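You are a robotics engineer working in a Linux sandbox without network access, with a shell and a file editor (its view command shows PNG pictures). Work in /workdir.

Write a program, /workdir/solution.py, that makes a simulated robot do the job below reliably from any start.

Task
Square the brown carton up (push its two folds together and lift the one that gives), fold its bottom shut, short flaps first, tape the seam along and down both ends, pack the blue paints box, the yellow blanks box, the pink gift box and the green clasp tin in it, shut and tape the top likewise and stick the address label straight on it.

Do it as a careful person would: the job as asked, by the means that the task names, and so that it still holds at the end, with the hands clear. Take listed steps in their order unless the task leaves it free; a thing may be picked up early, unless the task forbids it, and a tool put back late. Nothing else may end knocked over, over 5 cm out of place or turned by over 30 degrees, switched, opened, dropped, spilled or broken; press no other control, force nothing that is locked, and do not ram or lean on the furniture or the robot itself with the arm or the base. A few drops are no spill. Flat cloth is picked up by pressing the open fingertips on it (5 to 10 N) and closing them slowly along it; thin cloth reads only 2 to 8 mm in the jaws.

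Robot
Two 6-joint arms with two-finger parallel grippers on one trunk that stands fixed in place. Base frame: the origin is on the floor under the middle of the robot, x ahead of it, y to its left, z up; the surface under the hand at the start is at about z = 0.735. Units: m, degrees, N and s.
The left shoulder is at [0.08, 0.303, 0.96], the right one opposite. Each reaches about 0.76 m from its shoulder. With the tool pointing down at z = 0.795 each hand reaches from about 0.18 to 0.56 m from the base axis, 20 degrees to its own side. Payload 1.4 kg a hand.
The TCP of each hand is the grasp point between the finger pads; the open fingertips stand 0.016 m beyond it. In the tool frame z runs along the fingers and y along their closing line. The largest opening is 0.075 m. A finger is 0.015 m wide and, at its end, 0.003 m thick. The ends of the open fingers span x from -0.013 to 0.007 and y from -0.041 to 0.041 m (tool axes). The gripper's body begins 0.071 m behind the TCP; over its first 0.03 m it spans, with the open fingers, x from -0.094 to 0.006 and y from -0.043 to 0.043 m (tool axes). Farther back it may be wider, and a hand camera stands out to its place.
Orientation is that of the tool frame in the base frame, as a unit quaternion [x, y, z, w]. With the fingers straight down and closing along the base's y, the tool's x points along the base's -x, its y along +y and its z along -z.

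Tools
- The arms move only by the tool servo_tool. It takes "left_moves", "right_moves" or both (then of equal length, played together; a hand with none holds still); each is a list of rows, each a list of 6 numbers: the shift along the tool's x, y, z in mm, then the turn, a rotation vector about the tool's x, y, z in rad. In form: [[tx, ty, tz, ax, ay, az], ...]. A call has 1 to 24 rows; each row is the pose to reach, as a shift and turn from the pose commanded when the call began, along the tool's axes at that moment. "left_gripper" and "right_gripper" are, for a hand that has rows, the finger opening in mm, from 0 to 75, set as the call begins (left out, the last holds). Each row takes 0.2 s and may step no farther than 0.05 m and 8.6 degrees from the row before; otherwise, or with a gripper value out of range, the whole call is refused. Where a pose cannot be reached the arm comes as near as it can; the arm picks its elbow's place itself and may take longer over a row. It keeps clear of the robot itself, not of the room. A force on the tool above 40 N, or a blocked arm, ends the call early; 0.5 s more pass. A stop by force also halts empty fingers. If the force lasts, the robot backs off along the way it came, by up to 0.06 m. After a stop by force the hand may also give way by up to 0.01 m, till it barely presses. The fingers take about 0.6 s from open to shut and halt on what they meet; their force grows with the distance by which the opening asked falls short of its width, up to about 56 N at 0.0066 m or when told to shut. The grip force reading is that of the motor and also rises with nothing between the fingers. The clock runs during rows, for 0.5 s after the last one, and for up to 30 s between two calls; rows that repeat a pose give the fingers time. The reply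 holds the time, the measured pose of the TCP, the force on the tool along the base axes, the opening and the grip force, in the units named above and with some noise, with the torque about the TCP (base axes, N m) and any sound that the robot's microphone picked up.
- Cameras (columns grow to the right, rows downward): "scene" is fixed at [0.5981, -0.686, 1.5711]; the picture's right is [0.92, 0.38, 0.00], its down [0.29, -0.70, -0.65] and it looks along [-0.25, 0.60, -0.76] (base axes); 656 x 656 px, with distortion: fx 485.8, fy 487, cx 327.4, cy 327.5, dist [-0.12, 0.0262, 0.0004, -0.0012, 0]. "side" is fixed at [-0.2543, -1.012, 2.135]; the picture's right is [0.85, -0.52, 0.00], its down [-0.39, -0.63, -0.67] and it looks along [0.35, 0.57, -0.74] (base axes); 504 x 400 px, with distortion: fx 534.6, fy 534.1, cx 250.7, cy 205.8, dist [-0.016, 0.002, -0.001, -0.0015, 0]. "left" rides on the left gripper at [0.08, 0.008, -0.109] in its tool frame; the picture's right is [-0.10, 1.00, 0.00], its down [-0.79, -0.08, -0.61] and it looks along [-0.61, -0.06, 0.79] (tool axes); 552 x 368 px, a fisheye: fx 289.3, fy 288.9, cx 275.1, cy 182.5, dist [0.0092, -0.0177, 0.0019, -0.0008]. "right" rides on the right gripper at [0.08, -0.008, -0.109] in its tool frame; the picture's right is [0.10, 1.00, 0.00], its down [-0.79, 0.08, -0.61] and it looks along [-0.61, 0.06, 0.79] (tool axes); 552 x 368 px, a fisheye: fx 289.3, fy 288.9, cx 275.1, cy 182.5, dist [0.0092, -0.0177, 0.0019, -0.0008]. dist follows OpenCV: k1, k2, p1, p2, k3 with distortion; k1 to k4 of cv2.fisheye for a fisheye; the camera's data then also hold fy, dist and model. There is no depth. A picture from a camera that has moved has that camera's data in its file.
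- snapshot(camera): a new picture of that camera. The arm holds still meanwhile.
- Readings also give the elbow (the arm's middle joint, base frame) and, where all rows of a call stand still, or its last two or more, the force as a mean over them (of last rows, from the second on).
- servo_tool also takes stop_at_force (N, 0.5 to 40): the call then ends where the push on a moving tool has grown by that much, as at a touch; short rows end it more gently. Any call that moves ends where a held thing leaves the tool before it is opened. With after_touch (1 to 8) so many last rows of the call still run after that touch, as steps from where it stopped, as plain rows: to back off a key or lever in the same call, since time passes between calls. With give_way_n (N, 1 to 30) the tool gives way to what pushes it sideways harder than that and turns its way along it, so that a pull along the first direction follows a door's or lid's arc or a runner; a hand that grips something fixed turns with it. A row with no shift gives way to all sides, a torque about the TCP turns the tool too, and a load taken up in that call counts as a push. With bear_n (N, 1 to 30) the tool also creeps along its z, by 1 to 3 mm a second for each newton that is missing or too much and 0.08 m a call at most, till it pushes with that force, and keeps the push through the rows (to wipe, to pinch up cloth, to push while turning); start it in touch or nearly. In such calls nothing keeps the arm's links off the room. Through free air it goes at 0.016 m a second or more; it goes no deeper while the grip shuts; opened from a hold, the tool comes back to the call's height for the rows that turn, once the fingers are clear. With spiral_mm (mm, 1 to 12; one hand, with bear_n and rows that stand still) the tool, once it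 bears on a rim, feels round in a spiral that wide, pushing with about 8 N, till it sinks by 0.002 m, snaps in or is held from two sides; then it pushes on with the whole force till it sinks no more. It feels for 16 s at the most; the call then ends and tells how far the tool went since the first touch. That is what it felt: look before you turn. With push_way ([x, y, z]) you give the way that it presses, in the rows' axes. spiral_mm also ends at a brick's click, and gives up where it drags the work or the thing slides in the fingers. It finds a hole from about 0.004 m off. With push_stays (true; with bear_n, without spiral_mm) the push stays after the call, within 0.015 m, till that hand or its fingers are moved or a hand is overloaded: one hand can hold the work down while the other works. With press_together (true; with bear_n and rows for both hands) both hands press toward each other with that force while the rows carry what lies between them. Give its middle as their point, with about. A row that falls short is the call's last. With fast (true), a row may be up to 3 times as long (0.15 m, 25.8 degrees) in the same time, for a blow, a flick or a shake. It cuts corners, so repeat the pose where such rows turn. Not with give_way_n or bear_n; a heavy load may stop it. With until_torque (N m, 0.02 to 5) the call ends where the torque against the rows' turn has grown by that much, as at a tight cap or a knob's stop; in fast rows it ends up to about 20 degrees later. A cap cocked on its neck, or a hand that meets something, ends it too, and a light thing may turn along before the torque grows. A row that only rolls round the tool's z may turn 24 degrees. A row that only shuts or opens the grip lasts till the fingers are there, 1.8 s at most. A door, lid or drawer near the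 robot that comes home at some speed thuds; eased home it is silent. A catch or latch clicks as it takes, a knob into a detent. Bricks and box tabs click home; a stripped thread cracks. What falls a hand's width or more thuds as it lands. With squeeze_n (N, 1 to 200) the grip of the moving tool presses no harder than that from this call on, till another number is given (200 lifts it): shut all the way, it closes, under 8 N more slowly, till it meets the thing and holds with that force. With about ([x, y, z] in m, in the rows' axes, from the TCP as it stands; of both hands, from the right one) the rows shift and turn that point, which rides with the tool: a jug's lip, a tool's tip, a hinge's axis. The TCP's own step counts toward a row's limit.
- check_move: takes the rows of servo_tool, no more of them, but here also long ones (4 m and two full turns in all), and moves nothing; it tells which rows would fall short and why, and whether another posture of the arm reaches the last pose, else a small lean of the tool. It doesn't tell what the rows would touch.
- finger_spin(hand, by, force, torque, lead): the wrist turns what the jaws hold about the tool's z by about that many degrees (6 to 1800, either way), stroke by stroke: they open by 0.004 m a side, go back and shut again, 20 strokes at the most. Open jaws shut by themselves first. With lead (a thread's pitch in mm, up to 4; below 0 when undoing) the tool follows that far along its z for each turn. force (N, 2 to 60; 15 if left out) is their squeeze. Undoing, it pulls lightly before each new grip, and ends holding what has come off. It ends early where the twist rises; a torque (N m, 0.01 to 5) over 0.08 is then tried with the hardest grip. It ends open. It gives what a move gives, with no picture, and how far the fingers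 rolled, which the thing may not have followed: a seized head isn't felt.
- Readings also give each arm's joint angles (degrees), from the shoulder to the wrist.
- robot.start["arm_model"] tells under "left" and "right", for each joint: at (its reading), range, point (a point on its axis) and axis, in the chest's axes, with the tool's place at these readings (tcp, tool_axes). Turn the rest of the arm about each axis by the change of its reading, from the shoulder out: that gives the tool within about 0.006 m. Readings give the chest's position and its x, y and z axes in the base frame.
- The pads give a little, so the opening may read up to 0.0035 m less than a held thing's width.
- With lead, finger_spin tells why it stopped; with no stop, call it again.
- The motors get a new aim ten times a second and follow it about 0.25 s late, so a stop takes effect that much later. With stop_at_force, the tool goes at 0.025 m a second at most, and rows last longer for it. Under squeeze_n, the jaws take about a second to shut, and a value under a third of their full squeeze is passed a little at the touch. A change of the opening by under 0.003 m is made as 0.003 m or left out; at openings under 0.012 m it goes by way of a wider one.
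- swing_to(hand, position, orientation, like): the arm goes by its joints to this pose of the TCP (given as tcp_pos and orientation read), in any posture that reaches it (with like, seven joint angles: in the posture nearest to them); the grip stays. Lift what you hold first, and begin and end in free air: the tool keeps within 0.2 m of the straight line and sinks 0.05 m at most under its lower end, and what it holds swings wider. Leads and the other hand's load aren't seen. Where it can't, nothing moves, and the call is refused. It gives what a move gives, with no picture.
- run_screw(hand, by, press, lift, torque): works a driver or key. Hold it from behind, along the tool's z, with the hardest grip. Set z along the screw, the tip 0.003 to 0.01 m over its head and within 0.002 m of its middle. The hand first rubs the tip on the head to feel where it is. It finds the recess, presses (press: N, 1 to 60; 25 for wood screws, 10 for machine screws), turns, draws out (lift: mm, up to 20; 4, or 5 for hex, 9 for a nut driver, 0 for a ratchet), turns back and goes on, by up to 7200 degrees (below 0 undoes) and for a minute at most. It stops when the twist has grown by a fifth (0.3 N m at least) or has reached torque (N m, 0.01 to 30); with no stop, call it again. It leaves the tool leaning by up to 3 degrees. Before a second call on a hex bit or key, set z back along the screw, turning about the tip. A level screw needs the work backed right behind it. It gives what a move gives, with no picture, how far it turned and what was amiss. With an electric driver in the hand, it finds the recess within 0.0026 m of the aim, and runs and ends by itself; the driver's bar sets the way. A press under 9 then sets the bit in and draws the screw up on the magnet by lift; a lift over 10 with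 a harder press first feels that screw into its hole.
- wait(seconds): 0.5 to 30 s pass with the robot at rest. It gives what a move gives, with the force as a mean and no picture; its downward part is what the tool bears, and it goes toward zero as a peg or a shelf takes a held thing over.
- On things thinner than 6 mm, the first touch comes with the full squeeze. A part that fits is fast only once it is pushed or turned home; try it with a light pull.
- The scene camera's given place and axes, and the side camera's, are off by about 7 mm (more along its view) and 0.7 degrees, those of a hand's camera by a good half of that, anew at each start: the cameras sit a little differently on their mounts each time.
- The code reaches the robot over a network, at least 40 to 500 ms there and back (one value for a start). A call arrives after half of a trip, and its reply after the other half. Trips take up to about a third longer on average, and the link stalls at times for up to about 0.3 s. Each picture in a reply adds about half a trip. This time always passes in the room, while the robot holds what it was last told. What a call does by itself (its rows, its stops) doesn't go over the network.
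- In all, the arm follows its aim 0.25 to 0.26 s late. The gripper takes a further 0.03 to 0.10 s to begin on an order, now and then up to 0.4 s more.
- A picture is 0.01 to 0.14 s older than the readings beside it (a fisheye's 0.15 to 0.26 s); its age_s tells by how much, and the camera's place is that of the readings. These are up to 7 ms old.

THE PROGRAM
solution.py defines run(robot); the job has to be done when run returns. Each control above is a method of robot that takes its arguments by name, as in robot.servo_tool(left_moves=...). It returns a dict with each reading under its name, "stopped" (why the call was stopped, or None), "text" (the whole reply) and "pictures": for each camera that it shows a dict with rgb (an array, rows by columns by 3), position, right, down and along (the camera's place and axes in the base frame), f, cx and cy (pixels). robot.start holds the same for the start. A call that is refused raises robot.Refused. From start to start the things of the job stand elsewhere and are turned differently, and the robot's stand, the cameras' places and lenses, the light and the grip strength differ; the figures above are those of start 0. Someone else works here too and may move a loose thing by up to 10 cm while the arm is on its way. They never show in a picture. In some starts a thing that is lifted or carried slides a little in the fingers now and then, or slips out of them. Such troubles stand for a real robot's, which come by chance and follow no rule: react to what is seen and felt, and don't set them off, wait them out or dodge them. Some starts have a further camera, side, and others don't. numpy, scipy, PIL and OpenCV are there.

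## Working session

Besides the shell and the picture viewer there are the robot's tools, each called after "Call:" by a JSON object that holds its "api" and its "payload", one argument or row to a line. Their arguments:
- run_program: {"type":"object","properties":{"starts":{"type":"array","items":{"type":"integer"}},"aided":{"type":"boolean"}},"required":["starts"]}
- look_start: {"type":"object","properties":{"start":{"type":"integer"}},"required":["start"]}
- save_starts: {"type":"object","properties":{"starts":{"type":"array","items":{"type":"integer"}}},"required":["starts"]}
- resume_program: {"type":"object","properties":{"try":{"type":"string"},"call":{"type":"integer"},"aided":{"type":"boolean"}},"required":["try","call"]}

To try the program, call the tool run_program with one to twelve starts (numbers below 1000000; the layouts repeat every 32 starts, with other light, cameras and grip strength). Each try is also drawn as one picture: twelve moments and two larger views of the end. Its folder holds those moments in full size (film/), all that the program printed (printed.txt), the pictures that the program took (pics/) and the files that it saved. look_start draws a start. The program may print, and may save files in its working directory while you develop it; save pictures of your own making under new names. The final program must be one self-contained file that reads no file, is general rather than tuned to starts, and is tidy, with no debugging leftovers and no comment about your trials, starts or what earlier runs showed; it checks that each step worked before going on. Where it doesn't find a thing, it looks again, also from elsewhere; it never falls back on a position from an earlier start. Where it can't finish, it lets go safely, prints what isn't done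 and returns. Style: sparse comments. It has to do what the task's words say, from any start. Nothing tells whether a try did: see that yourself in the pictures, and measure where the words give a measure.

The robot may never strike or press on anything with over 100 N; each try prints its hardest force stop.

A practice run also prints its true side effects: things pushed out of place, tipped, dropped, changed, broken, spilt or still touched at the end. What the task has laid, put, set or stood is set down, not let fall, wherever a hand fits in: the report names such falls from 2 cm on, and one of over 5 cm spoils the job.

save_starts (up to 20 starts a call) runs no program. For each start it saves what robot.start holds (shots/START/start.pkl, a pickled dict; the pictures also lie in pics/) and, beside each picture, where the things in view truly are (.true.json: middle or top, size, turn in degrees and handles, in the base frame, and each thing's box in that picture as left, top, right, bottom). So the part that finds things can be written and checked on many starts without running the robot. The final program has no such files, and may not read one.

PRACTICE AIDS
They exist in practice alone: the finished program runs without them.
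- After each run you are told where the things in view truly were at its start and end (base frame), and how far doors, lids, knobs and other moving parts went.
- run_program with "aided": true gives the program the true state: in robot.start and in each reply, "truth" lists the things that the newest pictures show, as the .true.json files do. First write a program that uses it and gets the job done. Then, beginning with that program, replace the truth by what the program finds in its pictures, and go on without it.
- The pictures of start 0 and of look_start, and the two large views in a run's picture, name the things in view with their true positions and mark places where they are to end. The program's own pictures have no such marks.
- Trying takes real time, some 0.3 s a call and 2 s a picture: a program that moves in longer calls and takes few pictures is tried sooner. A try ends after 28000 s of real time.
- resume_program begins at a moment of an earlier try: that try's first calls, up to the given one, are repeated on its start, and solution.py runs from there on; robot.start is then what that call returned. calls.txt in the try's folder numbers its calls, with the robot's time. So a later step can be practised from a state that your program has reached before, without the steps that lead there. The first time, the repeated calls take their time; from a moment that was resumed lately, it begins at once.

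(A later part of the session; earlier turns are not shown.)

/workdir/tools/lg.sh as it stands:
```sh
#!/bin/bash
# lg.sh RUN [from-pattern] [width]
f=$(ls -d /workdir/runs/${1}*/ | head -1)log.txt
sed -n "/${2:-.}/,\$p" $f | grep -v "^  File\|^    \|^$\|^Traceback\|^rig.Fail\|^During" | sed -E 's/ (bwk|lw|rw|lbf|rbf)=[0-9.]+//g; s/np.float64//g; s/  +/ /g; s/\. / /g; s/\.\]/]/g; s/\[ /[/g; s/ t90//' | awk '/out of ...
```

```bash
cd /workdir; tools/lg.sh 064 . 170 130
```

```text
293 carton [0.434 -0.007] [114 0 90 90 89 89] 0.94/137 shown 0.99 | C[0.502, 0.024, 0.861] y115 bbfk=90.5 fbf=90.5
297 clasp l lag [1 -2 -1] P [1 -4 1] r lag [-2 2 -0] P [-2 4 0] C[0.502, 0.024, 0.861] y115 bbfk=90.5 fbf=90.5
301 turned l lag [5 2 -2] P [-5 -4 0] r lag [4 8 2] P [2 2 1] C[0.483, -0.053, 0.862] y43 bbfk=90.5 fbf=90.4
306 carton [0.431 0.001] [43 0 90 90 89 89] 0.90/121 shown 0.99 | C[0.481, -0.054, 0.861] y44 bbfk=90.4 fbf=90.4
311 clasp l lag [-0 -2 0] P [4 -3 -1] r lag [-2 2 1] P [-3 3 -0] C[0.482, -0.055, 0.861] y44 bbfk=90.4 fbf=90.4
315 turned l lag [-1 1 -4] P [-4 -3 2] r lag [5 2 2] P [2 3 1] C[0.376, -0.052, 0.861] y-45 bbfk=90.4 fbf=90.4
320 carton [0.432 0 ] [-45 1 90 90 89 89] 0.89/136 shown 0.99 | C[0.375, -0.053, 0.861] y-44 bbfk=90.4 fbf=90.4
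325 clasp l lag [0 -2 -0] P [4 -3 -0] r lag [-1 2 1] P [-3 3 0] C[0.378, -0.055, 0.861] y-44 bbfk=90.4 fbf=90.4
327 turned l lag [-1 1 -3] P [1 -4 2] r lag [-4 5 1] P [-1 4 -1] C[0.357, -0.028, 0.862] y-67 bbfk=90.3 fbf=90.4
332 carton [0.431 0.001] [-67 1 90 90 89 89] 0.79/68 shown 0.70 | C[0.357, -0.029, 0.861] y-67 bbfk=90.3 fbf=90.4
== checkpoint 332 round
335 carton [0.431 0 ] [113 0 90 90 86 86] 0.94/130 shown 0.99 | C[0.357, -0.029, 0.861] y-67 bbfk=90.3 fbf=90.4
341 saw gun [0.311 -0.38 -79.302] 0.87/108 err [-2.7 1.8 -0.3]
 [345] servo_tool stopped in row 3 (right hand): the force on the tool passed its limit at 57 N (the readings are from after the stop); the commanded pose is now the meas
!! take (<rig.Arm object at 0x7efe209c7110>,) the force on the tool passed its limit at 57 N (the readings are from after the stop)
 move
351 saw gun [0.311 -0.382 -81.629] 0.93/113 err [-3.4 -0 -0.6]
 [355] servo_tool stopped in row 3 (right hand): the force on the tool passed its limit at 56 N (the readings are from after the stop); the commanded pose is now the meas
!! take (<rig.Arm object at 0x7efe209c7110>,) the force on the tool passed its limit at 56 N (the readings are from after the stop)
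 move
361 saw gun [0.311 -0.381 -80.574] 0.91/114 err [-2.9 1.1 -0.6]
366 took gun 0.0217 [-0.001 0 0.004]
== checkpoint 367 gun
368 carton [0.433 -0.003] [113 1 90 90 86 86] 0.92/119 shown 0.92 | C[0.36, -0.031, 0.861] y-67 bbfk=90.3 fbf=90.4
371 roll [-153.75 -45 112 0 0 ] at [-146 5 -48] P [-1.2 0.7 1.6] TRUE [-148 3 -50] tilt 114
373 roll [-123.75 -45 112 1 0 ] at [-122 -3 -39] P [1 -0.6 -0.4] TRUE [-125 -5 -44] tilt 113
375 roll [-115.75 -45 112 1 0 ] at [-119 -4 -39] P [1.9 -1.5 -1.4] TRUE [-127 -2 -45] tilt 112
377 roll [-129.75 -56 112 0 0 ] at [-129 1 -57] P [-0 -0.2 0.3] TRUE [-129 2 -57] tilt 115
379 roll [-123.75 -52 112 2 0 ] at [-122 -1 -47] P [2.4 -1.6 -1.4] TRUE [-126 1 -49] tilt 115
 [381] servo_tool None ['heard: rip']
381 roll [-123.75 -46 112 5.5 0.5 ] at [-114 -4 -35] P [3.7 1.4 0.8] rip TRUE [-124 -1 -36] tilt 116
 [383] servo_tool None ['heard: rip']
383 roll [-123.75 -12 112 5.5 0.5 ] at [-95 -3 13] P [2.1 1 -0.8] rip TRUE [-99 4 13] tilt 120
385 roll [-121.75 2 112 3.5 0.5 ] at [-80 4 25] P [-1.3 0.8 -0.7] TRUE [-94 11 24] tilt 120
387 roll [-80.342 12 112 0.5 -2 ] at [-69 4 14] P [0.2 -1.9 -3.3] TRUE [-83 9 12] tilt 116
 [389] servo_tool None ['heard: rip']
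389 roll [-75.342 12 112 0.5 -5.5 ] at [-67 3 13] P [0.2 -1.3 -5.9] rip TRUE [-81 8 12] tilt 116
 [391] servo_tool None ['heard: rip, rip']
391 roll [-20 12 100 0.5 -5.5] at [-18 -0 13] P [0.9 -1.3 -6 ] rip, rip TRUE [-34 3 12] tilt 102
 [393] servo_tool None ['heard: rip']
393 roll [-17 12 115 0 -3] at [-24 -2 12] P [1.2 -1.5 -3.4] rip TRUE [-36 -1 13] tilt 117
395 roll [-17 12 126 0 -3] at [-21 -2 12] P [0.4 -0.3 -2.6] TRUE [-36 -1 12] tilt 127
 [397] servo_tool None ['heard: snap']
397 roll [-40 90 110 0 0] at [-37 -12 120] P [0.9 -2.2 -2.8] snap TRUE [-53 -6 116] tilt 112
408 saw gun [0.295 -0.378 -84.103] 0.94/123 err [-4.6 -0 -0.1]
411 carton [0.428 0.015] [114 1 90 90 87 86] 0.96/136 shown 0.99 | C[0.355, -0.016, 0.861] y-65 bbfk=90 fbf=90.3
== checkpoint 411 sealed
##### turning the carton upright
postures [(180, 124), (-90, 25), (90, 23), (0, 87)]
412 carton [0.428 0.015] [114 0 0 -0 0 0] 0.93/133 shown 0.99 | C[0.355, -0.016, 0.861] y-65 bbfk=90 fbf=90.3
417 clasp l lag [-2 1 -2] P [2 -5 1] r lag [2 2 5] P [-2 6 -1] C[0.357, -0.016, 0.862] y-65 bbfk=90 fbf=90.3
421 hung l lag [-2 -1 -4] P [0 -5 2] r lag [2 0 4] P [0 7 -2] C[0.429, -0.001, 0.956] y-82 t175 bbfk=90 fbf=90.3
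423 down l lag [-2 -1 1] P [2 -7 -1] r lag [1 -1 7] P [1 8 -3] C[0.426, -0.002, 0.89] y-82 t180 bbfk=90 fbf=90.3
postures [(180, 56), (-90, 151), (90, 92), (0, 70)]
428 carton [0.428 -0.001] [98 0 0 -1 1 -2] 0.97/155 shown 0.99 | C[0.427, -0.002, 0.89] y-82 t180 bbfk=90 fbf=90.3
433 clasp l lag [-2 2 -3] P [1 -7 0] r lag [-2 -1 -1] P [0 7 -1] C[0.429, 0.0, 0.89] y-82 t180
437 hung l lag [-7 -3 -4] P [3 -5 1] r lag [2 2 2] P [-2 5 -0] C[0.488, 0.026, 0.812] y-66 t81 bbfk=89.9
439 down l lag [7 -6 15] P [3 -6 -2] r lag [11 -2 17] P [-2 8 -4] C[0.508, 0.026, 0.787] y-66
postures [(180, 70), (-90, 24), (90, 17), (0, 133)]
444 carton [0.44 -0.005] [113 0 1 0 1 0] 0.92/144 shown 0.99 | C[0.508, 0.026, 0.787] y-66 bbfk=90
== checkpoint 444 turning the carton upright
##### packing
445 carton [0.44 -0.005] [113 -0 1 0 1 0] 0.90/139 shown 0.99 | C[0.508, 0.026, 0.787] y-66
450 saw blue [0.375 0.479 -3.332] 1.00/110 err [6.8 5 -0.3]
455 took blue 0.0447 [-0.001 0.001 -0.002]
457 carton [0.44 -0.005] [113 -0 1 0 1 0] 0.93/142 shown 0.99 | C[0.508, 0.026, 0.787] y-66
463 in l lag [1 2 -4] P [0 -1 -0] C[0.508, 0.026, 0.787] y-66 bbfk=90 fbf=90.2
465 set l lag [-3 1 1] P [0 0 0] C[0.508, 0.026, 0.787] y-66 bbfk=90 fbf=90.2
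468 out l lag [2 -4 5] P [0 0 -1] C[0.508, 0.026, 0.788] y-66 bbfk=90 fbf=90.2
== checkpoint 469 blue
473 saw yellow [0.398 0.35 -64.458] 1.00/101 err [3.5 2.2 -0.5]
477 took yellow 0.049 [0.001 0.001 -0 ]
479 carton [0.44 -0.005] [113 -1 1 0 1 0] 0.90/138 shown 0.99 | C[0.508, 0.026, 0.788] y-66 fbf=90.2
485 in l lag [3 -5 3] P [0 0 -1] C[0.508, 0.026, 0.788] y-66 bbfk=89.9 fbf=90.2
487 set l lag [1 0 2] P [-0 -0 0] C[0.508, 0.026, 0.787] y-66 bbfk=89.9 fbf=90.2
490 out l lag [5 -6 5] P [-0 0 -1] C[0.508, 0.026, 0.787] y-66 bbfk=90 fbf=90.2
== checkpoint 491 yellow
496 saw pink [0.498 0.293 35.098] 0.99/105 err [4.3 1.2 -0.9]
501 took pink 0.0484 [-0.002 0.001 -0.002]
503 carton [0.44 -0.005] [113 -0 1 0 1 0] 0.91/140 shown 0.99 | C[0.508, 0.026, 0.787] y-66 bbfk=90 fbf=90.2
509 in l lag [5 -2 3] P [0 -0 -1] C[0.508, 0.026, 0.787] y-66 bbfk=90 fbf=90.2
511 set l lag [3 1 2] P [0 -1 -2] C[0.508, 0.026, 0.787] y-66 bbfk=90 fbf=90.2
514 out l lag [8 -3 3] P [-1 0 -1] C[0.513, 0.027, 0.787] y-67 bbfk=90 fbf=90.2
== checkpoint 515 pink
520 saw green [0.438 -0.4 0 ] 0.84/77 err [-1.4 -1.5 0 ]
524 took green 0.0458 [-0.001 -0 0.003]
526 carton [0.444 -0.003] [113 -0 1 1 1 0] 0.86/117 shown 0.99 | C[0.513, 0.027, 0.787] y-67 bbfk=90
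532 in r lag [-1 1 2] P [1 0 -6] C[0.513, 0.027, 0.787] y-67 bbfk=90 fbf=90.2
534 set r lag [-3 2 4] P [1 0 -3] C[0.513, 0.027, 0.787] y-67 bbfk=90 fbf=90.2
537 out r lag [4 3 7] P [2 2 -8] C[0.513, 0.027, 0.787] y-67 bbfk=90 fbf=90.2
== checkpoint 538 green
== checkpoint 538 packing
##### shutting and taping the top
539 carton [0.444 -0.004] [113 -0 1 1 1 0] 0.89/88 shown 0.72 | C[0.513, 0.027, 0.787] y-67 bbfk=90 fbf=90.2
540 carton [0.444 -0.004] [113 -1 1 -6 1 0] 0.89/92 shown 0.73 | C[0.513, 0.027, 0.787] y-67 fbf=90.2
544 45 l lag [-3 7 -2] P [1 -3 -3] r lag [3 -6 6] P [-0 4 -5] C[0.513, 0.027, 0.787] y-67 bbfk=90 fbf=90.2 ltf=41.1 rtf=34.8
546 90 l lag [1 2 1] P [-0 -1 -3] r lag [-3 3 7] P [1 1 -6] C[0.513, 0.027, 0.787] y-67 bbfk=90 fbf=90.2 ltf=86.4 rtf=81.8
548 135 l lag [2 1 -1] P [-1 2 -1] r lag [-3 5 4] P [1 -1 -6] C[0.513, 0.027, 0.787] y-67 bbfk=90 fbf=90.2 ltf=133 rtf=104.2
550 150 l lag [-4 9 -7] P [-2 3 1] r lag [-2 3 1] P [1 -1 -6] C[0.513, 0.027, 0.787] y-67 bbfk=90 fbf=90.2 ltf=157.5 rtf=107.8
552 172 l lag [-3 4 -0] P [-1 3 2] r lag [-2 3 0] P [1 -1 -6] C[0.513, 0.027, 0.787] y-67 bbfk=90 fbf=90.2 ltf=172 rtf=108.3
556 carton [0.448 -0.004] [112 -2 94 62 -1 0] 0.87/59 shown 0.59 | C[0.513, 0.027, 0.787] y-67 bbfk=90 fbf=90.1 ltf=93.4 rtf=62.7
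== checkpoint 556 short
559 carton [0.445 -0.004] [113 -0 93 65 -1 0] 0.91/124 shown 0.99 | C[0.513, 0.027, 0.787] y-67 ltf=93.4 rtf=62.7
560 carton [0.445 -0.004] [113 -0 92 67 -0 0] 0.89/113 shown 0.99 | C[0.513, 0.027, 0.787] y-67 ltf=93.4 rtf=62.7
566 pinch l lag [1 -0 -2] P [-0 0 1] r lag [1 3 6] P [0 1 -6] C[0.512, 0.027, 0.787] y-66 bbfk=90 fbf=90.1 ltf=93.3 rtf=98.9
568 twist l lag [-1 -0 -3] P [-0 0 -3] C[0.509, 0.028, 0.787] y-66 bbfk=90 fbf=90.1 ftf=37.1 ltf=93.3 rtf=100.4
574 4 l lag [-2 -0 -2] P [-4 -1 -2] r lag [2 5 9] P [5 2 -2] C[0.511, 0.032, 0.787] y-66 bbfk=90 btfk=20.1 fbf=90 ftf=36.8 ltf=93.3 rtf=85.1
576 40 l lag [-1 1 -2] P [-2 -1 -1] r lag [0 4 10] P [6 3 -5] C[0.512, 0.033, 0.787] y-65 bbfk=90 btfk=37 fbf=90 ftf=36.8 ltf=93.3 rtf=86
578 65 l lag [-0 1 -2] P [-1 -1 -1] r lag [1 5 11] P [5 3 -7] C[0.512, 0.033, 0.787] y-65 bbfk=90 btfk=60.1 fbf=90 ftf=36.7 ltf=93.3 rtf=87.9
580 90 l lag [1 2 -2] P [1 -1 -1] r lag [3 6 9] P [3 1 -7] C[0.512, 0.033, 0.787] y-65 bbfk=90 btfk=85.4 fbf=90 ftf=36.6 ltf=93.3 rtf=89.4
584 carton [0.445 0 ] [114 -1 90 90 90 25] 0.94/82 shown 0.67 | C[0.512, 0.033, 0.787] y-65 bbfk=90 btfk=90.3 fbf=90 ftf=23.6 ltf=93.3 rtf=90
585 42 l lag [8 0 2] P [-4 0 -1] r lag [-2 -0 2] P [3 1 -15] C[0.512, 0.033, 0.787] y-65 bbfk=90 btfk=90.3 fbf=90 ftf=36.2 ltf=93.3 rtf=90
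587 57 l lag [11 2 7] P [-2 -2 -5] r lag [-2 0 2] P [3 1 -15] C[0.512, 0.033, 0.787] y-65 bbfk=90 btfk=90.3 fbf=90 ftf=46.8 ltf=93.3 rtf=90
589 73 l lag [9 1 7] P [-2 -0 -7] r lag [-3 1 2] P [2 0 -15] C[0.512, 0.033, 0.787] y-65 bbfk=90 btfk=90.3 fbf=90 ftf=67.2 ltf=93.3 rtf=90
591 90 l lag [6 1 4] P [-2 1 -8] r lag [-3 0 1] P [1 -0 -15] C[0.512, 0.033, 0.787] y-65 bbfk=90 btfk=90.3 ftf=89.6 ltf=93.3 rtf=90
596 hold l lag [2 -7 -0] P [-1 1 -14] C[0.512, 0.033, 0.787] y-65 bbfk=90 btfk=90.3 fbf=90 ftf=90.3 ltf=93.3 rtf=90
601 saw gun [0.297 -0.377 -84.02 ] 0.92/115 err [-2.5 1.1 -0 ]
606 took gun 0.0217 [0.001 0 0.006]
== checkpoint 607 gun
608 carton [0.444 -0 ] [114 -0 90 90 90 90] 0.95/101 shown 0.89 | C[0.512, 0.033, 0.787] y-65 bbfk=90 btfk=90.3 fbf=90 ftf=90.2 ltf=93.2 rtf=90
611 roll [-153.75 -45 112 0 0 ] at [-148 5 -48] P [-0.1 -1.2 -0 ] TRUE [-151 7 -51] tilt 114
613 roll [-123.75 -45 112 1 0 ] at [-122 -3 -40] P [0.7 0.1 0.2] TRUE [-124 2 -45] tilt 113
615 roll [-115.75 -45 112 1 0 ] at [-122 -5 -40] P [1.7 -0.8 -0.5] TRUE [-125 1 -45] tilt 112
617 roll [-129.75 -56 112 0 0 ] at [-129 1 -57] P [-0.1 -0 0.3] TRUE [-128 3 -59] tilt 113
619 roll [-123.75 -52 112 2 0 ] at [-124 -6 -41] P [2.4 -1.3 -1.8] TRUE [-124 1 -46] tilt 114
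 [621] servo_tool None ['heard: rip']
621 roll [-123.75 -46 112 5.5 0.5 ] at [-120 -4 -38] P [5.2 -0.3 -0.5] rip TRUE [-125 2 -44] tilt 113
 [623] servo_tool None ['heard: rip']
623 roll [-123.75 -12 112 5.5 0.5 ] at [-119 -6 -0] P [4.8 0.1 -0.3] rip TRUE [-124 -2 -5] tilt 113
 [625] servo_tool None ['heard: rip']
```

```bash
cd /workdir; tools/lg.sh 064 '^623' 150 130 | grep -v "servo_tool None\|clasp\|turned"; grep "^34[2-5] \|^35[2-5] \|^36[2-6] " runs/064_start58/trace.txt | cut -c1-190
```

```text
623 roll [-123.75 -12 112 5.5 0.5 ] at [-119 -6 -0] P [4.8 0.1 -0.3] rip TRUE [-124 -2 -5] tilt 113
625 roll [-121.75 2 112 3.5 0.5 ] at [-86 5 17] P [-1.2 2 0.9] rip TRUE [-86 11 13] tilt 118
627 roll [-85.629 12 112 0.5 -2 ] at [-72 4 17] P [-0.2 -1.5 -3.1] TRUE [-74 11 11] tilt 115
629 roll [-80.629 12 112 0.5 -5.5 ] at [-72 4 15] P [0.5 -2 -6.5] rip TRUE [-73 10 12] tilt 115
631 roll [-20 12 100 0.5 -5.5] at [-19 2 14] P [1.9 -4.5 -8.8] rip, rip TRUE [-21 7 12] tilt 101
636 roll [55 12 90 0.5 -5.5] at [59 1 15] P [0.5 -1.7 -6.3] rip, rip TRUE [56 4 12] tilt 91
638 roll [58 12 115 0 -3] at [54 -3 16] P [1.4 -1.9 -4.4] TRUE [53 0 12] tilt 115
640 roll [58 12 126 0 -3] at [56 -3 15] P [0 0.3 -2.6] TRUE [55 1 12] tilt 127
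642 roll [35 90 110 0 0] at [45 -13 129] P [1.5 -3.9 -4 ] snap TRUE [38 -1 113] tilt 112
654 saw gun [0.301 -0.379 -81.346] 0.89/114 err [-7.4 0.5 -0.3]
657 carton [0.444 0 ] [114 -0 90 90 88 89] 0.96/113 shown 0.99 | C[0.511, 0.033, 0.787] y-65 bbfk=90 btfk=90.2 ftf=90.2 ltf=93.2 rtf=89.9
== checkpoint 657 strip
658 carton [0.444 0 ] [114 -0 90 90 88 89] 0.96/113 shown 0.99 | C[0.511, 0.033, 0.787] y-65 btfk=90.2 ftf=90.2 ltf=93.2 rtf=89.9
671 carton [0.433 0.005] [42 0 90 90 88 89] 0.88/104 shown 0.99 | C[0.483, -0.051, 0.787] y-137 bbfk=90 btfk=90.1 fbf=90 ftf=90.2 ltf=93.2 rtf=89.9
685 carton [0.428 0.005] [-44 -0 90 90 88 89] 0.90/100 shown 0.93 | C[0.374, -0.05, 0.787] y137 bbfk=90 btfk=90 fbf=90 ftf=90.1 ltf=93.2 rtf=89.8
697 carton [0.427 0.002] [-66 1 90 90 88 89] 0.83/71 shown 0.72 | C[0.354, -0.03, 0.788] y114 bbfk=89.9 btfk=90 fbf=89.9 ftf=90.1 ltf=93.1 rtf=89.8
== checkpoint 697 round
700 carton [0.426 0.001] [114 -0 90 90 86 86] 0.96/113 shown 0.99 | C[0.354, -0.03, 0.788] y114 btfk=90 ftf=90.1 ltf=93.1 rtf=89.8
707 saw gun [0.306 -0.378 -81.434] 0.90/111 err [-2.3 1 -0.4]
712 took gun 0.0217 [0.002 0.001 0.004]
== checkpoint 713 gun
714 carton [0.427 0.001] [114 -0 90 90 86 86] 0.97/103 shown 0.89 | C[0.354, -0.03, 0.787] y114 bbfk=90 btfk=90.2 fbf=90 ftf=90.1 ltf=93.1 rtf=89.9
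717 roll [-153.75 -45 112 0 0 ] at [-145 6 -45] P [-1.3 0.9 1.9] TRUE [-150 3 -48] tilt 113
719 roll [-123.75 -45 112 1 0 ] at [-122 -2 -39] P [0.7 -0 0.2] rip TRUE [-124 -4 -43] tilt 112
721 roll [-115.75 -45 112 1 0 ] at [-120 -4 -39] P [1 0.8 0.8] TRUE [-124 -5 -44] tilt 111
723 roll [-107.75 -45 112 1 0 ] at [-120 -7 -40] P [2.6 -1.2 -1.1] TRUE [-125 -9 -45] tilt 110
725 roll [-129.75 -56 112 0 0 ] at [-128 -1 -54] P [-1.1 2.1 1.8] TRUE [-127 -3 -55] tilt 113
727 roll [-123.75 -52 112 2 0 ] at [-124 -8 -40] P [1.4 1.2 0.2] TRUE [-123 -8 -42] tilt 114
729 roll [-123.75 -46 112 5.5 0.5 ] at [-120 -5 -36] P [4.5 1.5 0.8] rip TRUE [-123 -7 -38] tilt 114
731 roll [-123.75 -12 112 5.5 0.5 ] at [-120 -6 -1] P [4.3 1.6 1 ] rip TRUE [-124 -8 -4] tilt 114
733 roll [-121.75 2 112 3.5 0.5 ] at [-86 6 15] P [-1.5 2.4 1.3] rip TRUE [-86 6 11] tilt 118
735 roll [-86.302 12 112 0.5 -2 ] at [-73 5 15] P [-0.4 -1.1 -2.7] TRUE [-73 6 11] tilt 115
737 roll [-81.302 12 112 0.5 -5.5 ] at [-71 3 13] P [-0.8 0.4 -4.8] rip TRUE [-69 1 12] tilt 116
739 roll [-20 12 100 0.5 -5.5] at [-20 3 12] P [1.9 -4.1 -8.4] rip TRUE [-20 2 12] tilt 101
741 roll [-17 12 115 0 -3] at [-23 -1 14] P [1.1 -1.5 -3.4] TRUE [-21 0 12] tilt 116
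743 roll [-17 12 126 0 -3] at [-22 0 12] P [2.4 -3.1 -4.6] TRUE [-20 0 12] tilt 127
745 roll [-40 90 110 0 0] at [-36 -18 121] P [0.8 -1.9 -3.1] snap TRUE [-39 -11 112] tilt 111
756 saw gun [0.296 -0.379 -80.323] 0.93/118 err [-7.2 -1.1 -0.3]
761 carton [0.427 0.001] [114 -0 90 90 86 86] 0.96/113 shown 0.99 | C[0.354, -0.03, 0.787] y114 btfk=90.3 ftf=90.3 ltf=93.1 rtf=90
== checkpoint 761 shutting and taping the top
##### putting the tape gun back
764 saw gun [0.3 -0.379 -80.577] 0.66/102 err [-3.4 -1.6 -0.6]
769 took gun 0.0217 [0.001 0 0.005]
780 saw gun [0.458 -0.264 6.206] 0.84/116 err [-1.7 -1.3 -0.8]
== checkpoint 780 putting the tape gun back
##### labelling
781 carton [0.426 0.001] [114 -0 90 90 86 86] 0.95/112 shown 0.99 | C[0.354, -0.03, 0.787] y114 bbfk=90 btfk=90.3 fbf=90 ftf=90.3 ltf=93.1 rtf=90
785 saw label [0.563 0.391 -4.753] 0.84/89 err [6.8 -0.9 -0.8]
792 ('label', 0.0) l lag [2 2 9] P [4 -1 -4] C[0.354, -0.03, 0.787] y114 btfk=90.3 fbf=90 ftf=90.3 ltf=93.1 rtf=90
== checkpoint 795 peeled
796 carton [0.427 0.001] [114 -0 90 90 86 86] 0.95/112 shown 0.99 | C[0.354, -0.03, 0.787] y114 bbfk=90 btfk=90.3 fbf=90 ftf=90.3 ltf=93.1 rtf=90
== checkpoint 837 labelling
real time 1016
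342 342 attempt/take/move r 2 ok q [ 13.   3. 149.  28.   1. -88.] dq [-0.2 -0.4  0.2  2.8  0.3 -0.3] push [0. 0. 0.] P [ 1.8 -0.2 -3.2] F [-2.5 -0.1  9.9] w 0.0461
343 343 attempt/take/settle r 1 ok q [ 13.   3. 149.  28.   1. -88.] dq [-0.1 -0.4  0.2  2.7  0.3 -0.3] push [0. 0. 0.] P [ 1.8 -0.3 -3.3] F [-2.1 -0.1 10.2] w 0.0461
344 344 attempt/take/settle r 2 ok q [ 13.   3. 149.  28.   1. -88.] dq [ 0.1 -0.3  0.2  2.7  0.1 -0.3] push [0. 0. 0.] P [ 2.9 -0.8 -6.5] F [-3.7 -0.2 10.9] w 0.0458
352 352 attempt/take/move r 2 ok q [ 13.   4. 148.  28.   1. -86.] dq [-0.2 -0.1 -0.1  2.9  0.3 -0.3] push [0. 0. 0.] P [ 1.8 -0.3 -3.3] F [-3.3  1.8 11.5] w 0.0458
353 353 attempt/take/settle r 1 ok q [ 13.   4. 148.  28.   1. -86.] dq [-0.2 -0.1 -0.1  2.7  0.3  0.3] push [0. 0. 0.] P [ 1.7 -0.3 -3.2] F [-4.2  1.7 12.5] w 0.0458
354 354 attempt/take/settle r 2 ok q [ 13.   4. 148.  28.   1. -86.] dq [ 0.3 -0.  -0.   2.5 -0.1  0.8] push [0. 0. 0.] P [ 2.8 -0.8 -5.5] F [-3.4  0.7 12.2] w 0.0458
362 362 attempt/take/move r 2 ok q [ 13.   3. 149.  28.   1. -86.] dq [-0.3 -0.7 -0.8  3.5  0.8 -0.2] push [0. 0. 0.] P [ 2.3 -1.2 -8.1] F [-0.1 -0.1  0.8] w 0.0461
363 363 attempt/take/settle r 1 ok q [ 13.   3. 149.  28.   1. -86.] dq [-0.3 -0.7 -0.8  2.1  0.8 -0.3] push [0. 0. 0.] P [ 1.6 -1.1 -6.4] F [0.3 0.3 1.5] w 0.0461
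364 364 attempt/take/settle r 2 ok q [ 13.   3. 149.  28.   1. -86.] dq [ 0.2  0.2 -0.3  0.8  0.3 -0.3] push [0. 0. 0.] P [ 1.7 -1.3 -7.7] F [-0.4 -1.7  1.5] w 0.0461
365 365 attempt/take/move r 3 ok q [ 13.  14. 152.  15.   1. -86.] dq [ 0.  -1.  -0.6  3.2  0.3 -0.5] push [0. 0. 0.] P [  2.3  -1.9 -10.9] F [ 0.2 -0.8  0.5] w 0.0461
366 366 attempt/take/grip r 4 ok q [ 13.  14. 152.  15.   1. -86.] dq [-0.1 -0.9 -0.6  2.2  0.2 -0.5] push [0. 0. 0.] P [ 1.7 -1.4 -8.8] F [-0.3  0.2  4.9] w 0.0217
```

View /workdir/runs/064_start58/film.png

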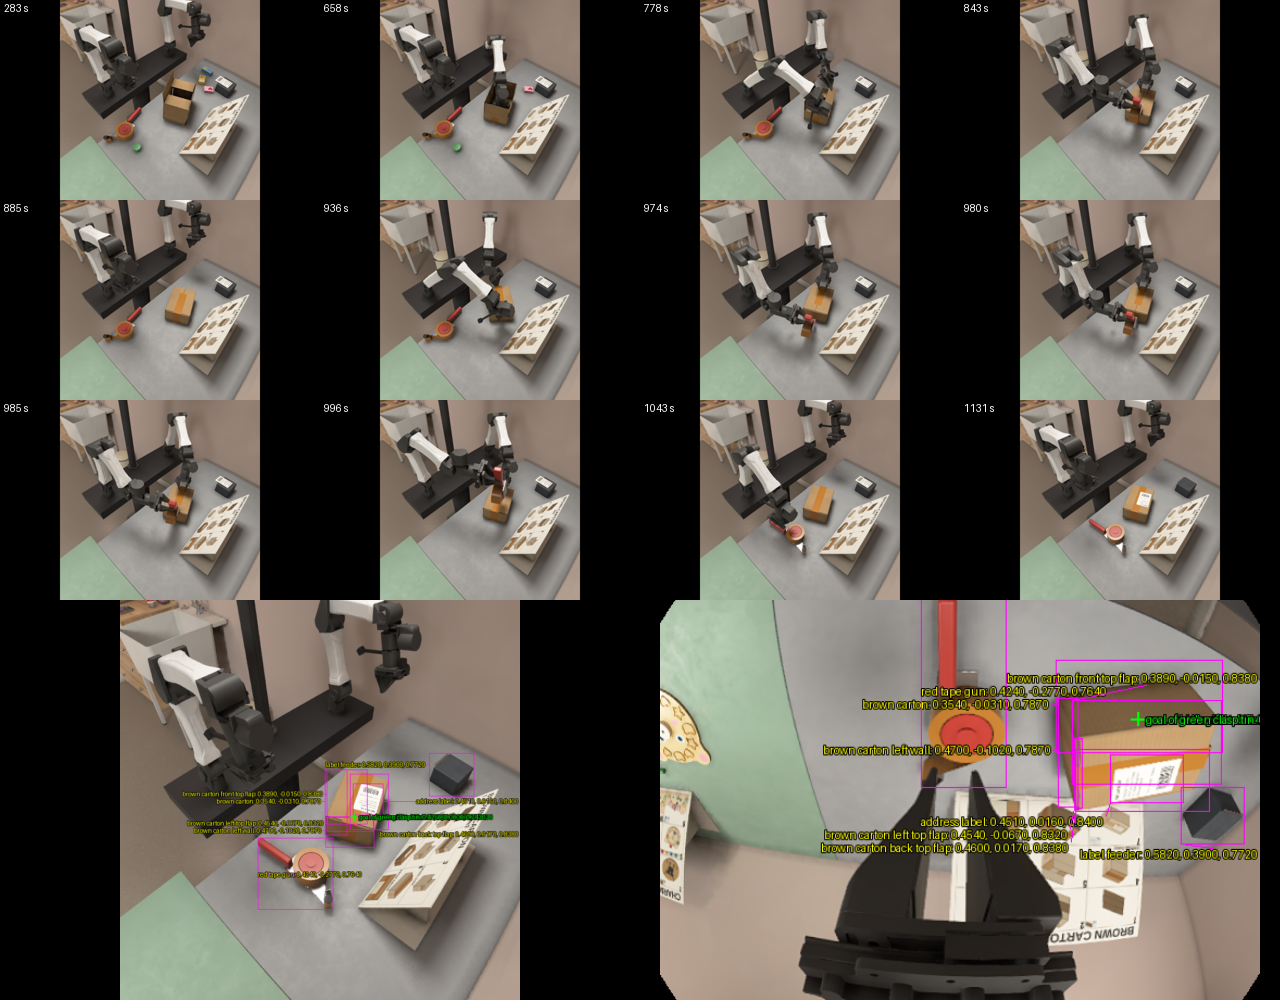

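```bash
cd /workdir; grep "take" runs/063_start58/trace.txt | cut -c1-170; echo; awk '$4=="r"' runs/064_start58/trace.txt | awk '$1<346' | cut -c1-170 | sed 's/set_straight.//' | tail -22;  echo; awk '$4=="r"' runs/064_start58/trace.txt | grep "stand_aside" | cut -c1-170 | tail -8
```

```text
233 233 attempt/take/travel r 12 ok q [ 13.  -6. 146.  41.   1. -88.] dq [-0.   1.2 -0.5 -0.6  0.2  1.7] push [0. 0. 0.] P [-0.6  0.4  3.2] F [0.2 0.8 0.7] w 0.0461
234 234 attempt/take/settle r 1 ok q [ 13.  -6. 146.  41.   1. -88.] dq [-0.   1.2 -0.4 -0.5  0.2 -0. ] push [0. 0. 0.] P [-0.7  0.5  3.7] F [0.2 1.8 1.2] w 0.0461
235 235 attempt/take/settle r 2 ok q [ 13.  -6. 146.  41.   1. -88.] dq [-0.3  0.6 -0.   0.4  0.4 -0.3] push [0. 0. 0.] P [-0.4  0.4  1.9] F [ 1.9  2.3 -1.3] w 0.0461
237 237 attempt/take/move r 2 ok q [ 13.   3. 150.  28.   1. -87.] dq [-0.6  0.  -0.7  2.5  0.4 -0.8] push [0. 0. 0.] P [ 1.3  0.  -3.8] F [ 0.9 -0.7  2.1] w 0.0461
238 238 attempt/take/settle r 1 ok q [ 13.   3. 150.  28.   1. -87.] dq [-0.5  0.  -0.6  0.9  0.4 -0.8] push [0. 0. 0.] P [ 0.3  0.1 -1.7] F [ 1.2 -0.7  1.8] w 0.0461
239 239 attempt/take/move r 3 ok q [ 13.  13. 152.  15.   1. -87.] dq [-0.2  0.2 -0.2  1.3  0.4 -0.5] push [0. 0. 0.] P [ 0.6 -0.1 -1.2] F [ 0.8 -0.6  1.6] w 0.0461
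240 240 attempt/take/grip r 4 ok q [ 13.  13. 152.  15.   1. -87.] dq [-0.1  0.2 -0.1  0.   0.4 -0.4] push [0. 0. 0.] P [-0.2  0.   1. ] F [ 1.  -1.4  5.1] w 0.0217
241 241 attempt/take/move r 4 ok q [ 13.  -4. 146.  39.   1. -87.] dq [-0.3  0.  -0.4 -0.8  0.7 -0.3] push [0. 0. 0.] P [-0.8  1.8  1.7] F [ 0.5  0.3 -5.5] w 0.0217

310 310 turn_carton/move r 4 ok q [ 19.  35.  84.  37.  37. -25.] dq [-0.  -0.1 -0.2  0.6  0.3 -0.3] push [-0.7  0.7  0. ] P [-0.2  1.2 -0.7] F [ 7.1 -0.3  1
311 311 turn_carton/bear/move r 2 ok q [ 19.  35.  84.  37.  37. -25.] dq [ 0.2 -0.1 -0.1  0.5  0.4 -0. ] push [-3.4  3.6  0. ] P [-3.   3.4 -0.4] F [ 6.2 -1.9 -0.9] w 0.
313 313 turn_carton/move r 4 ok q [ 22.  15. 115.  10.  18.   7.] dq [ 0.2  0.2 -0.2 -0.   1.5 -0.8] push [-1.1  4.9  0. ] P [-0.8  4.  -0.1] F [ 6.5 -3.  -0
314 314 turn_carton/move r 4 ok q [ 35.   4. 128.   7. -11.  39.] dq [-0.2  0.1 -0.1 -1.   1.1 -0.7] push [1.5 4.8 0. ] P [0.5 3.9 1. ] F [ 2.4 -1.7 -1. ] w 
315 315 turn_carton/move r 4 ok q [ 50.  10. 118.  29. -36.  81.] dq [-0.3 -0.1  0.2 -1.8 -0.  -1.8] push [3.7 3.3 0. ] P [1.9 3.  1.4] F [-5.2 -6.8 -1.6] w 
317 317 turn_carton/bear/move r 2 ok q [ 50.  10. 118.  29. -36.  81.] dq [-0.3 -0.1  0.1 -0.7 -0.  -0.5] push [0. 0. 0.] P [-1.4 -0.1  1.1] F [-0.1 -1.7 -0.5] w 0.0
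318 318 turn_carton/move r 1 ok q [ 51.   6. 123.  29. -37.  82.] dq [-0.4 -0.2  0.9 -0.2  0.1 -0.7] push [0. 0. 0.] P [-1.3  0.3  1.8] F [2.4 1.2 0.4] w 0.0
319 319 turn_carton/move r 3 ok q [ 51.  -0. 115.  43. -37.  82.] dq [ 0.  -0.8  0.8 -1.9  0.1 -0.4] push [0. 0. 0.] P [-0.5 -0.6 -0.5] F [ 1.1 -0.4 -2. ] w 
321 321 turn_carton/travel r 21 ok q [ 12.  46.  50.  65.  40. -36.] dq [ 0.1 -0.   0.5 -0.7 -0.6  1. ] push [0. 0. 0.] P [-0.5 -0.5  1.1] F [-7.6 -0.2 -3. ]
323 323 turn_carton/move r 3 ok q [ 13.  44.  68.  49.  40. -35.] dq [-0.  -0.1  0.2  1.2  0.6 -0.2] push [0. 0. 0.] P [ 0.9  0.4 -0.5] F [7.6 1.2 0.7] w 0.0
324 324 turn_carton/move r 4 ok q [ 15.  41.  73.  45.  39. -32.] dq [-0.  -0.  -0.3  0.5  0.2 -0.1] push [-0.7  0.7  0. ] P [-0.3  1.  -0.6] F [ 8.2 -0.7  0
325 325 turn_carton/bear/move r 2 ok q [ 15.  41.  73.  45.  39. -32.] dq [ 0.2 -0.2  0.1 -0.   0.2  0.1] push [-3.5  3.5  0. ] P [-3.5  3.   0.2] F [ 8.6 -2.5  0. ] w 0.
327 327 turn_carton/move r 4 ok q [ 15.  21. 107.  19.  28.  -7.] dq [ 0.2  0.4 -0.7  1.3  1.5 -0.7] push [-1.9  4.6  0. ] P [-0.6  4.4 -1. ] F [ 6.4 -4.2 -0
329 329 turn_carton/bear/move r 2 ok q [ 15.  21. 107.  19.  28.  -7.] dq [ 0.   0.2 -0.1  0.1  0.3  0. ] push [-0.  0.  0.] P [ 0.1 -0.2 -0.1] F [ 5.2  0.5 -0.5] w 0.0
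330 330 turn_carton/move r 1 ok q [ 12.  21. 105.  21.  29. -10.] dq [-0.5  0.2 -0.1 -0.8 -0.2  0.4] push [-0.  0.  0.] P [-0.2  1.  -1. ] F [-3.7 -1.9 -0.3]
331 331 turn_carton/move r 3 ok q [ 11.  18.  95.  35.  30. -12.] dq [-0.4 -0.1 -0.6 -1.2  0.4 -0.3] push [-0.  0.  0.] P [-0.1  1.1 -2.2] F [-0.2  0.9 -1.1]
333 333 see_flaps/stand_aside/travel r 7 ok q [ -0. -12. 101.  78.   0.  -0.] dq [ 0.2 -0.4  0.8 -1.9  0.6 -0.4] push [0. 0. 0.] P [-1.1 -0.7  0.7] F [1.8 1.  2.6] w 0.0
339 339 attempt/take/travel r 12 ok q [ 13.  -6. 146.  41.   1. -88.] dq [-0.   0.2  0.1  0.4  0.5  0.6] push [0. 0. 0.] P [ 0.4 -0.2  0.7] F [ 0.  -0.2  2.2] w 0.0461
340 340 attempt/take/settle r 1 ok q [ 13.  -6. 146.  41.   1. -88.] dq [-0.   0.2  0.2 -0.1  0.5 -0.4] push [0. 0. 0.] P [-0.1 -0.1  1.7] F [ 1.  -0.4  1.7] w 0.0461
342 342 attempt/take/move r 2 ok q [ 13.   3. 149.  28.   1. -88.] dq [-0.2 -0.4  0.2  2.8  0.3 -0.3] push [0. 0. 0.] P [ 1.8 -0.2 -3.2] F [-2.5 -0.1  9.9] w 0.0461
343 343 attempt/take/settle r 1 ok q [ 13.   3. 149.  28.   1. -88.] dq [-0.1 -0.4  0.2  2.7  0.3 -0.3] push [0. 0. 0.] P [ 1.8 -0.3 -3.3] F [-2.1 -0.1 10.2] w 0.0461
344 344 attempt/take/settle r 2 ok q [ 13.   3. 149.  28.   1. -88.] dq [ 0.1 -0.3  0.2  2.7  0.1 -0.3] push [0. 0. 0.] P [ 2.9 -0.8 -6.5] F [-3.7 -0.2 10.9] w 0.0458

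409 409 see_flaps/stand_aside/travel r 12 ok q [ -0. -12. 101.  78.   0.  -0.] dq [ 0.   1.2 -2.   1.   0.1 -0.7] push [0. 0. 0.] P [ 0.4 -0.  -0.8] F [ 0.1  0.8 -3. ] w 
427 427 see_posture/stand_aside/travel r 12 ok q [ -0. -12. 101.  78.   0.  -0.] dq [-0.7  1.3 -2.2  0.   1.1 -0.2] push [0. 0. 0.] P [-0.3  0.1 -0.7] F [-0.7  0.5 -2.3] 
443 443 see_posture/stand_aside/travel r 16 ok q [ -0. -12. 101.  78.   0.  -0.] dq [-0.5  1.1 -2.2  0.7  0.9 -0.5] push [0. 0. 0.] P [ 0.2  0.  -1.4] F [1.4 1.4 2.3] w 0
557 557 see_flaps/stand_aside/travel r 13 ok q [ -0. -12. 101.  78.   0.  -0.] dq [-0.1  1.3 -2.4  1.7  0.5 -0.3] push [0. 0. 0.] P [ 0.8 -0.2 -1.4] F [2.4 1.1 2.1] w 0.0
655 655 see_flaps/stand_aside/travel r 12 ok q [ -0. -12. 101.  78.   0.  -0.] dq [ 0.3  1.2 -2.2  0.8  0.  -0.9] push [0. 0. 0.] P [ 0.3 -0.3 -1.3] F [ 0.4  0.7 -2.2] w 
698 698 see_flaps/stand_aside/travel r 10 ok q [ -0. -12. 101.  78.   0.  -0.] dq [-0.1  1.4 -2.8  0.2  0.8 -0.4] push [0. 0. 0.] P [-0.1 -0.4 -1.8] F [-1.   0.2 -3.1] w 
759 759 see_flaps/stand_aside/travel r 12 ok q [ -0. -12. 101.  78.   0.  -0.] dq [-0.2  1.4 -2.3  1.1  0.  -1.2] push [0. 0. 0.] P [ 0.4  0.4 -0.8] F [-0.4  0.8 -2.3] w 
836 837 stick_label/stand_aside/travel r 14 ok q [ -0. -12. 101.  78.   0.  -0.] dq [-0.1  1.2 -2.3  1.3  0.5 -0.8] push [0. 0. 0.] P [ 0.6 -0.2 -1.5] F [2.8 0.5 1.5] w 0
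```

```bash
cd /workdir; grep -il "slip\|left the tool\|leaves the tool" runs/0[5-6]*/log.txt runs/0[5-6]*/printed.txt | head; grep -h "servo_tool stopped" runs/0[56]*/log.txt | sed 's/.*hand): //' | cut -c1-100 | sort | uniq -c | sort -rn | head; cat > /tmp/t3.py <<'E'
import sys,pickle; sys.path.insert(0,'/workdir/dev')
from work import *
import vt,inspect; print(inspect.getsource(vt))
E
python3 /tmp/t3.py
```

```text
runs/052_start10/log.txt
     13 the arm was blocked (hand on something outside); the commanded pose is now the measured one []
      4 the force on the tool passed its limit at 40 N (the readings are from after the stop); the commanded
      1 the held thing left the tool; the commanded pose is now the measured one []
      1 the force on the tool passed its limit at 57 N (the readings are from after the stop); the commanded
      1 the force on the tool passed its limit at 56 N (the readings are from after the stop); the commanded
      1 the force on the tool passed its limit at 43 N (the readings are from after the stop); the commanded
      1 the arm was blocked; the commanded pose is now the measured one []
"""offline vision helpers"""
from eyes import *
from dbg import start,truth,canvas,dots,mont,text,line
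import pickle,time
np.set_printoptions(precision=3,suppress=True,linewidth=200)
def blind(st,own=None,cal=None):
    out=[]
    for n,s in (('left',1),('right',-1)):
        a=Arm(n,s,st)
        if n==own: out.append(placed(a.read,hand_balls(a.width)[:30])+(0,0,0,.002)); continue
        P=forward(s,a.aim)[1]
        out+= [a.shape()(a.aim)+(0,0,0,.018),np.c_[np.linspace(P[0],P[2],8),np.full(8,.05)]]
    out.append(np.c_[grid((-.04,.05),np.linspace(-.36,.36,13),.92).reshape(-1,3),np.full(26,.075)]); out.append(np.array([(0,0,z,.05) for z in np.arange(1,1.7,.05)]))
    return np.vstack(out)
def pic(st,c): return Picture(st['pictures'][c],View(st['pictures'][c]).T,blind(st,c))
def show(p,shape,x,im=None,s=2,col=None):
    im=canvas(p,s) if im is None else im
    e=Outline(p,shape,x)
    if len(e.P):
        off,ok=e.measure(2.5)
        dots(im,e.uv[ok],col or (0,255,0),s); dots(im,e.uv[~ok],(0,0,255),s)
    return im
def crop(im,p,P,r,s=2):
    u,v=(p.pixel(np.array(P,float))*s).astype(int); r=int(r*s)
    return cv2.getRectSubPix(im,(2*r,2*r),(float(u),float(v)))
NAMES={'blue':'blue paints box','yellow':'yellow blanks box','pink':'pink gift box','green':'green clasp tin','gun':'red tape gun','label':'address label'}
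def true_x(T,k):
    if k=='flat':
        t=T.get('brown carton back wall')
        if not t: return None
        a=vec(*t['axis']); c=vec(*t['centre'])+.075*np.cross(a,(0,0,1)); return vec(c[0],c[1],heading(-a))
    t=T.get(NAMES[k])
    if t and k=='gun': return vec(*(vec(*t['centre'])+rz(t['yaw'])@vec(.037,.0094,0))[:2],t['yaw'])
    return None if not t else vec(*t['centre'][:2],t['yaw']+90*(k=='label'))
def true_pic(st,c,T):
    p=pic(st,c); faces=[]
    for k in ('blue','yellow','pink','green','flat','label'):
        x=true_x(T,k)
        if x is not None:
            S=SHAPES[k]; n=1 if k=='label' else 99
            faces+=list(zip(S.tints[:n],S.corners(x)[:n]))
    S=Shape(faces); M=frame((.45,.1,TABLE))
    D=lambda x:M@frame((x[0],x[1],x[3]),rz(x[2])@rx(x[4])@ry(x[5]))@inv(M)
    S=S.posed(D); x=seek([p],S,np.zeros(6),.04,(-1.5,0,1.5)); f=Fit([p],S,x,(.03,.03,2,.015,1,1),(8,6,4,3,2.5,2.5))
    p.T=inv(D(f.x))@p.T; p.fit=f
    return p
```

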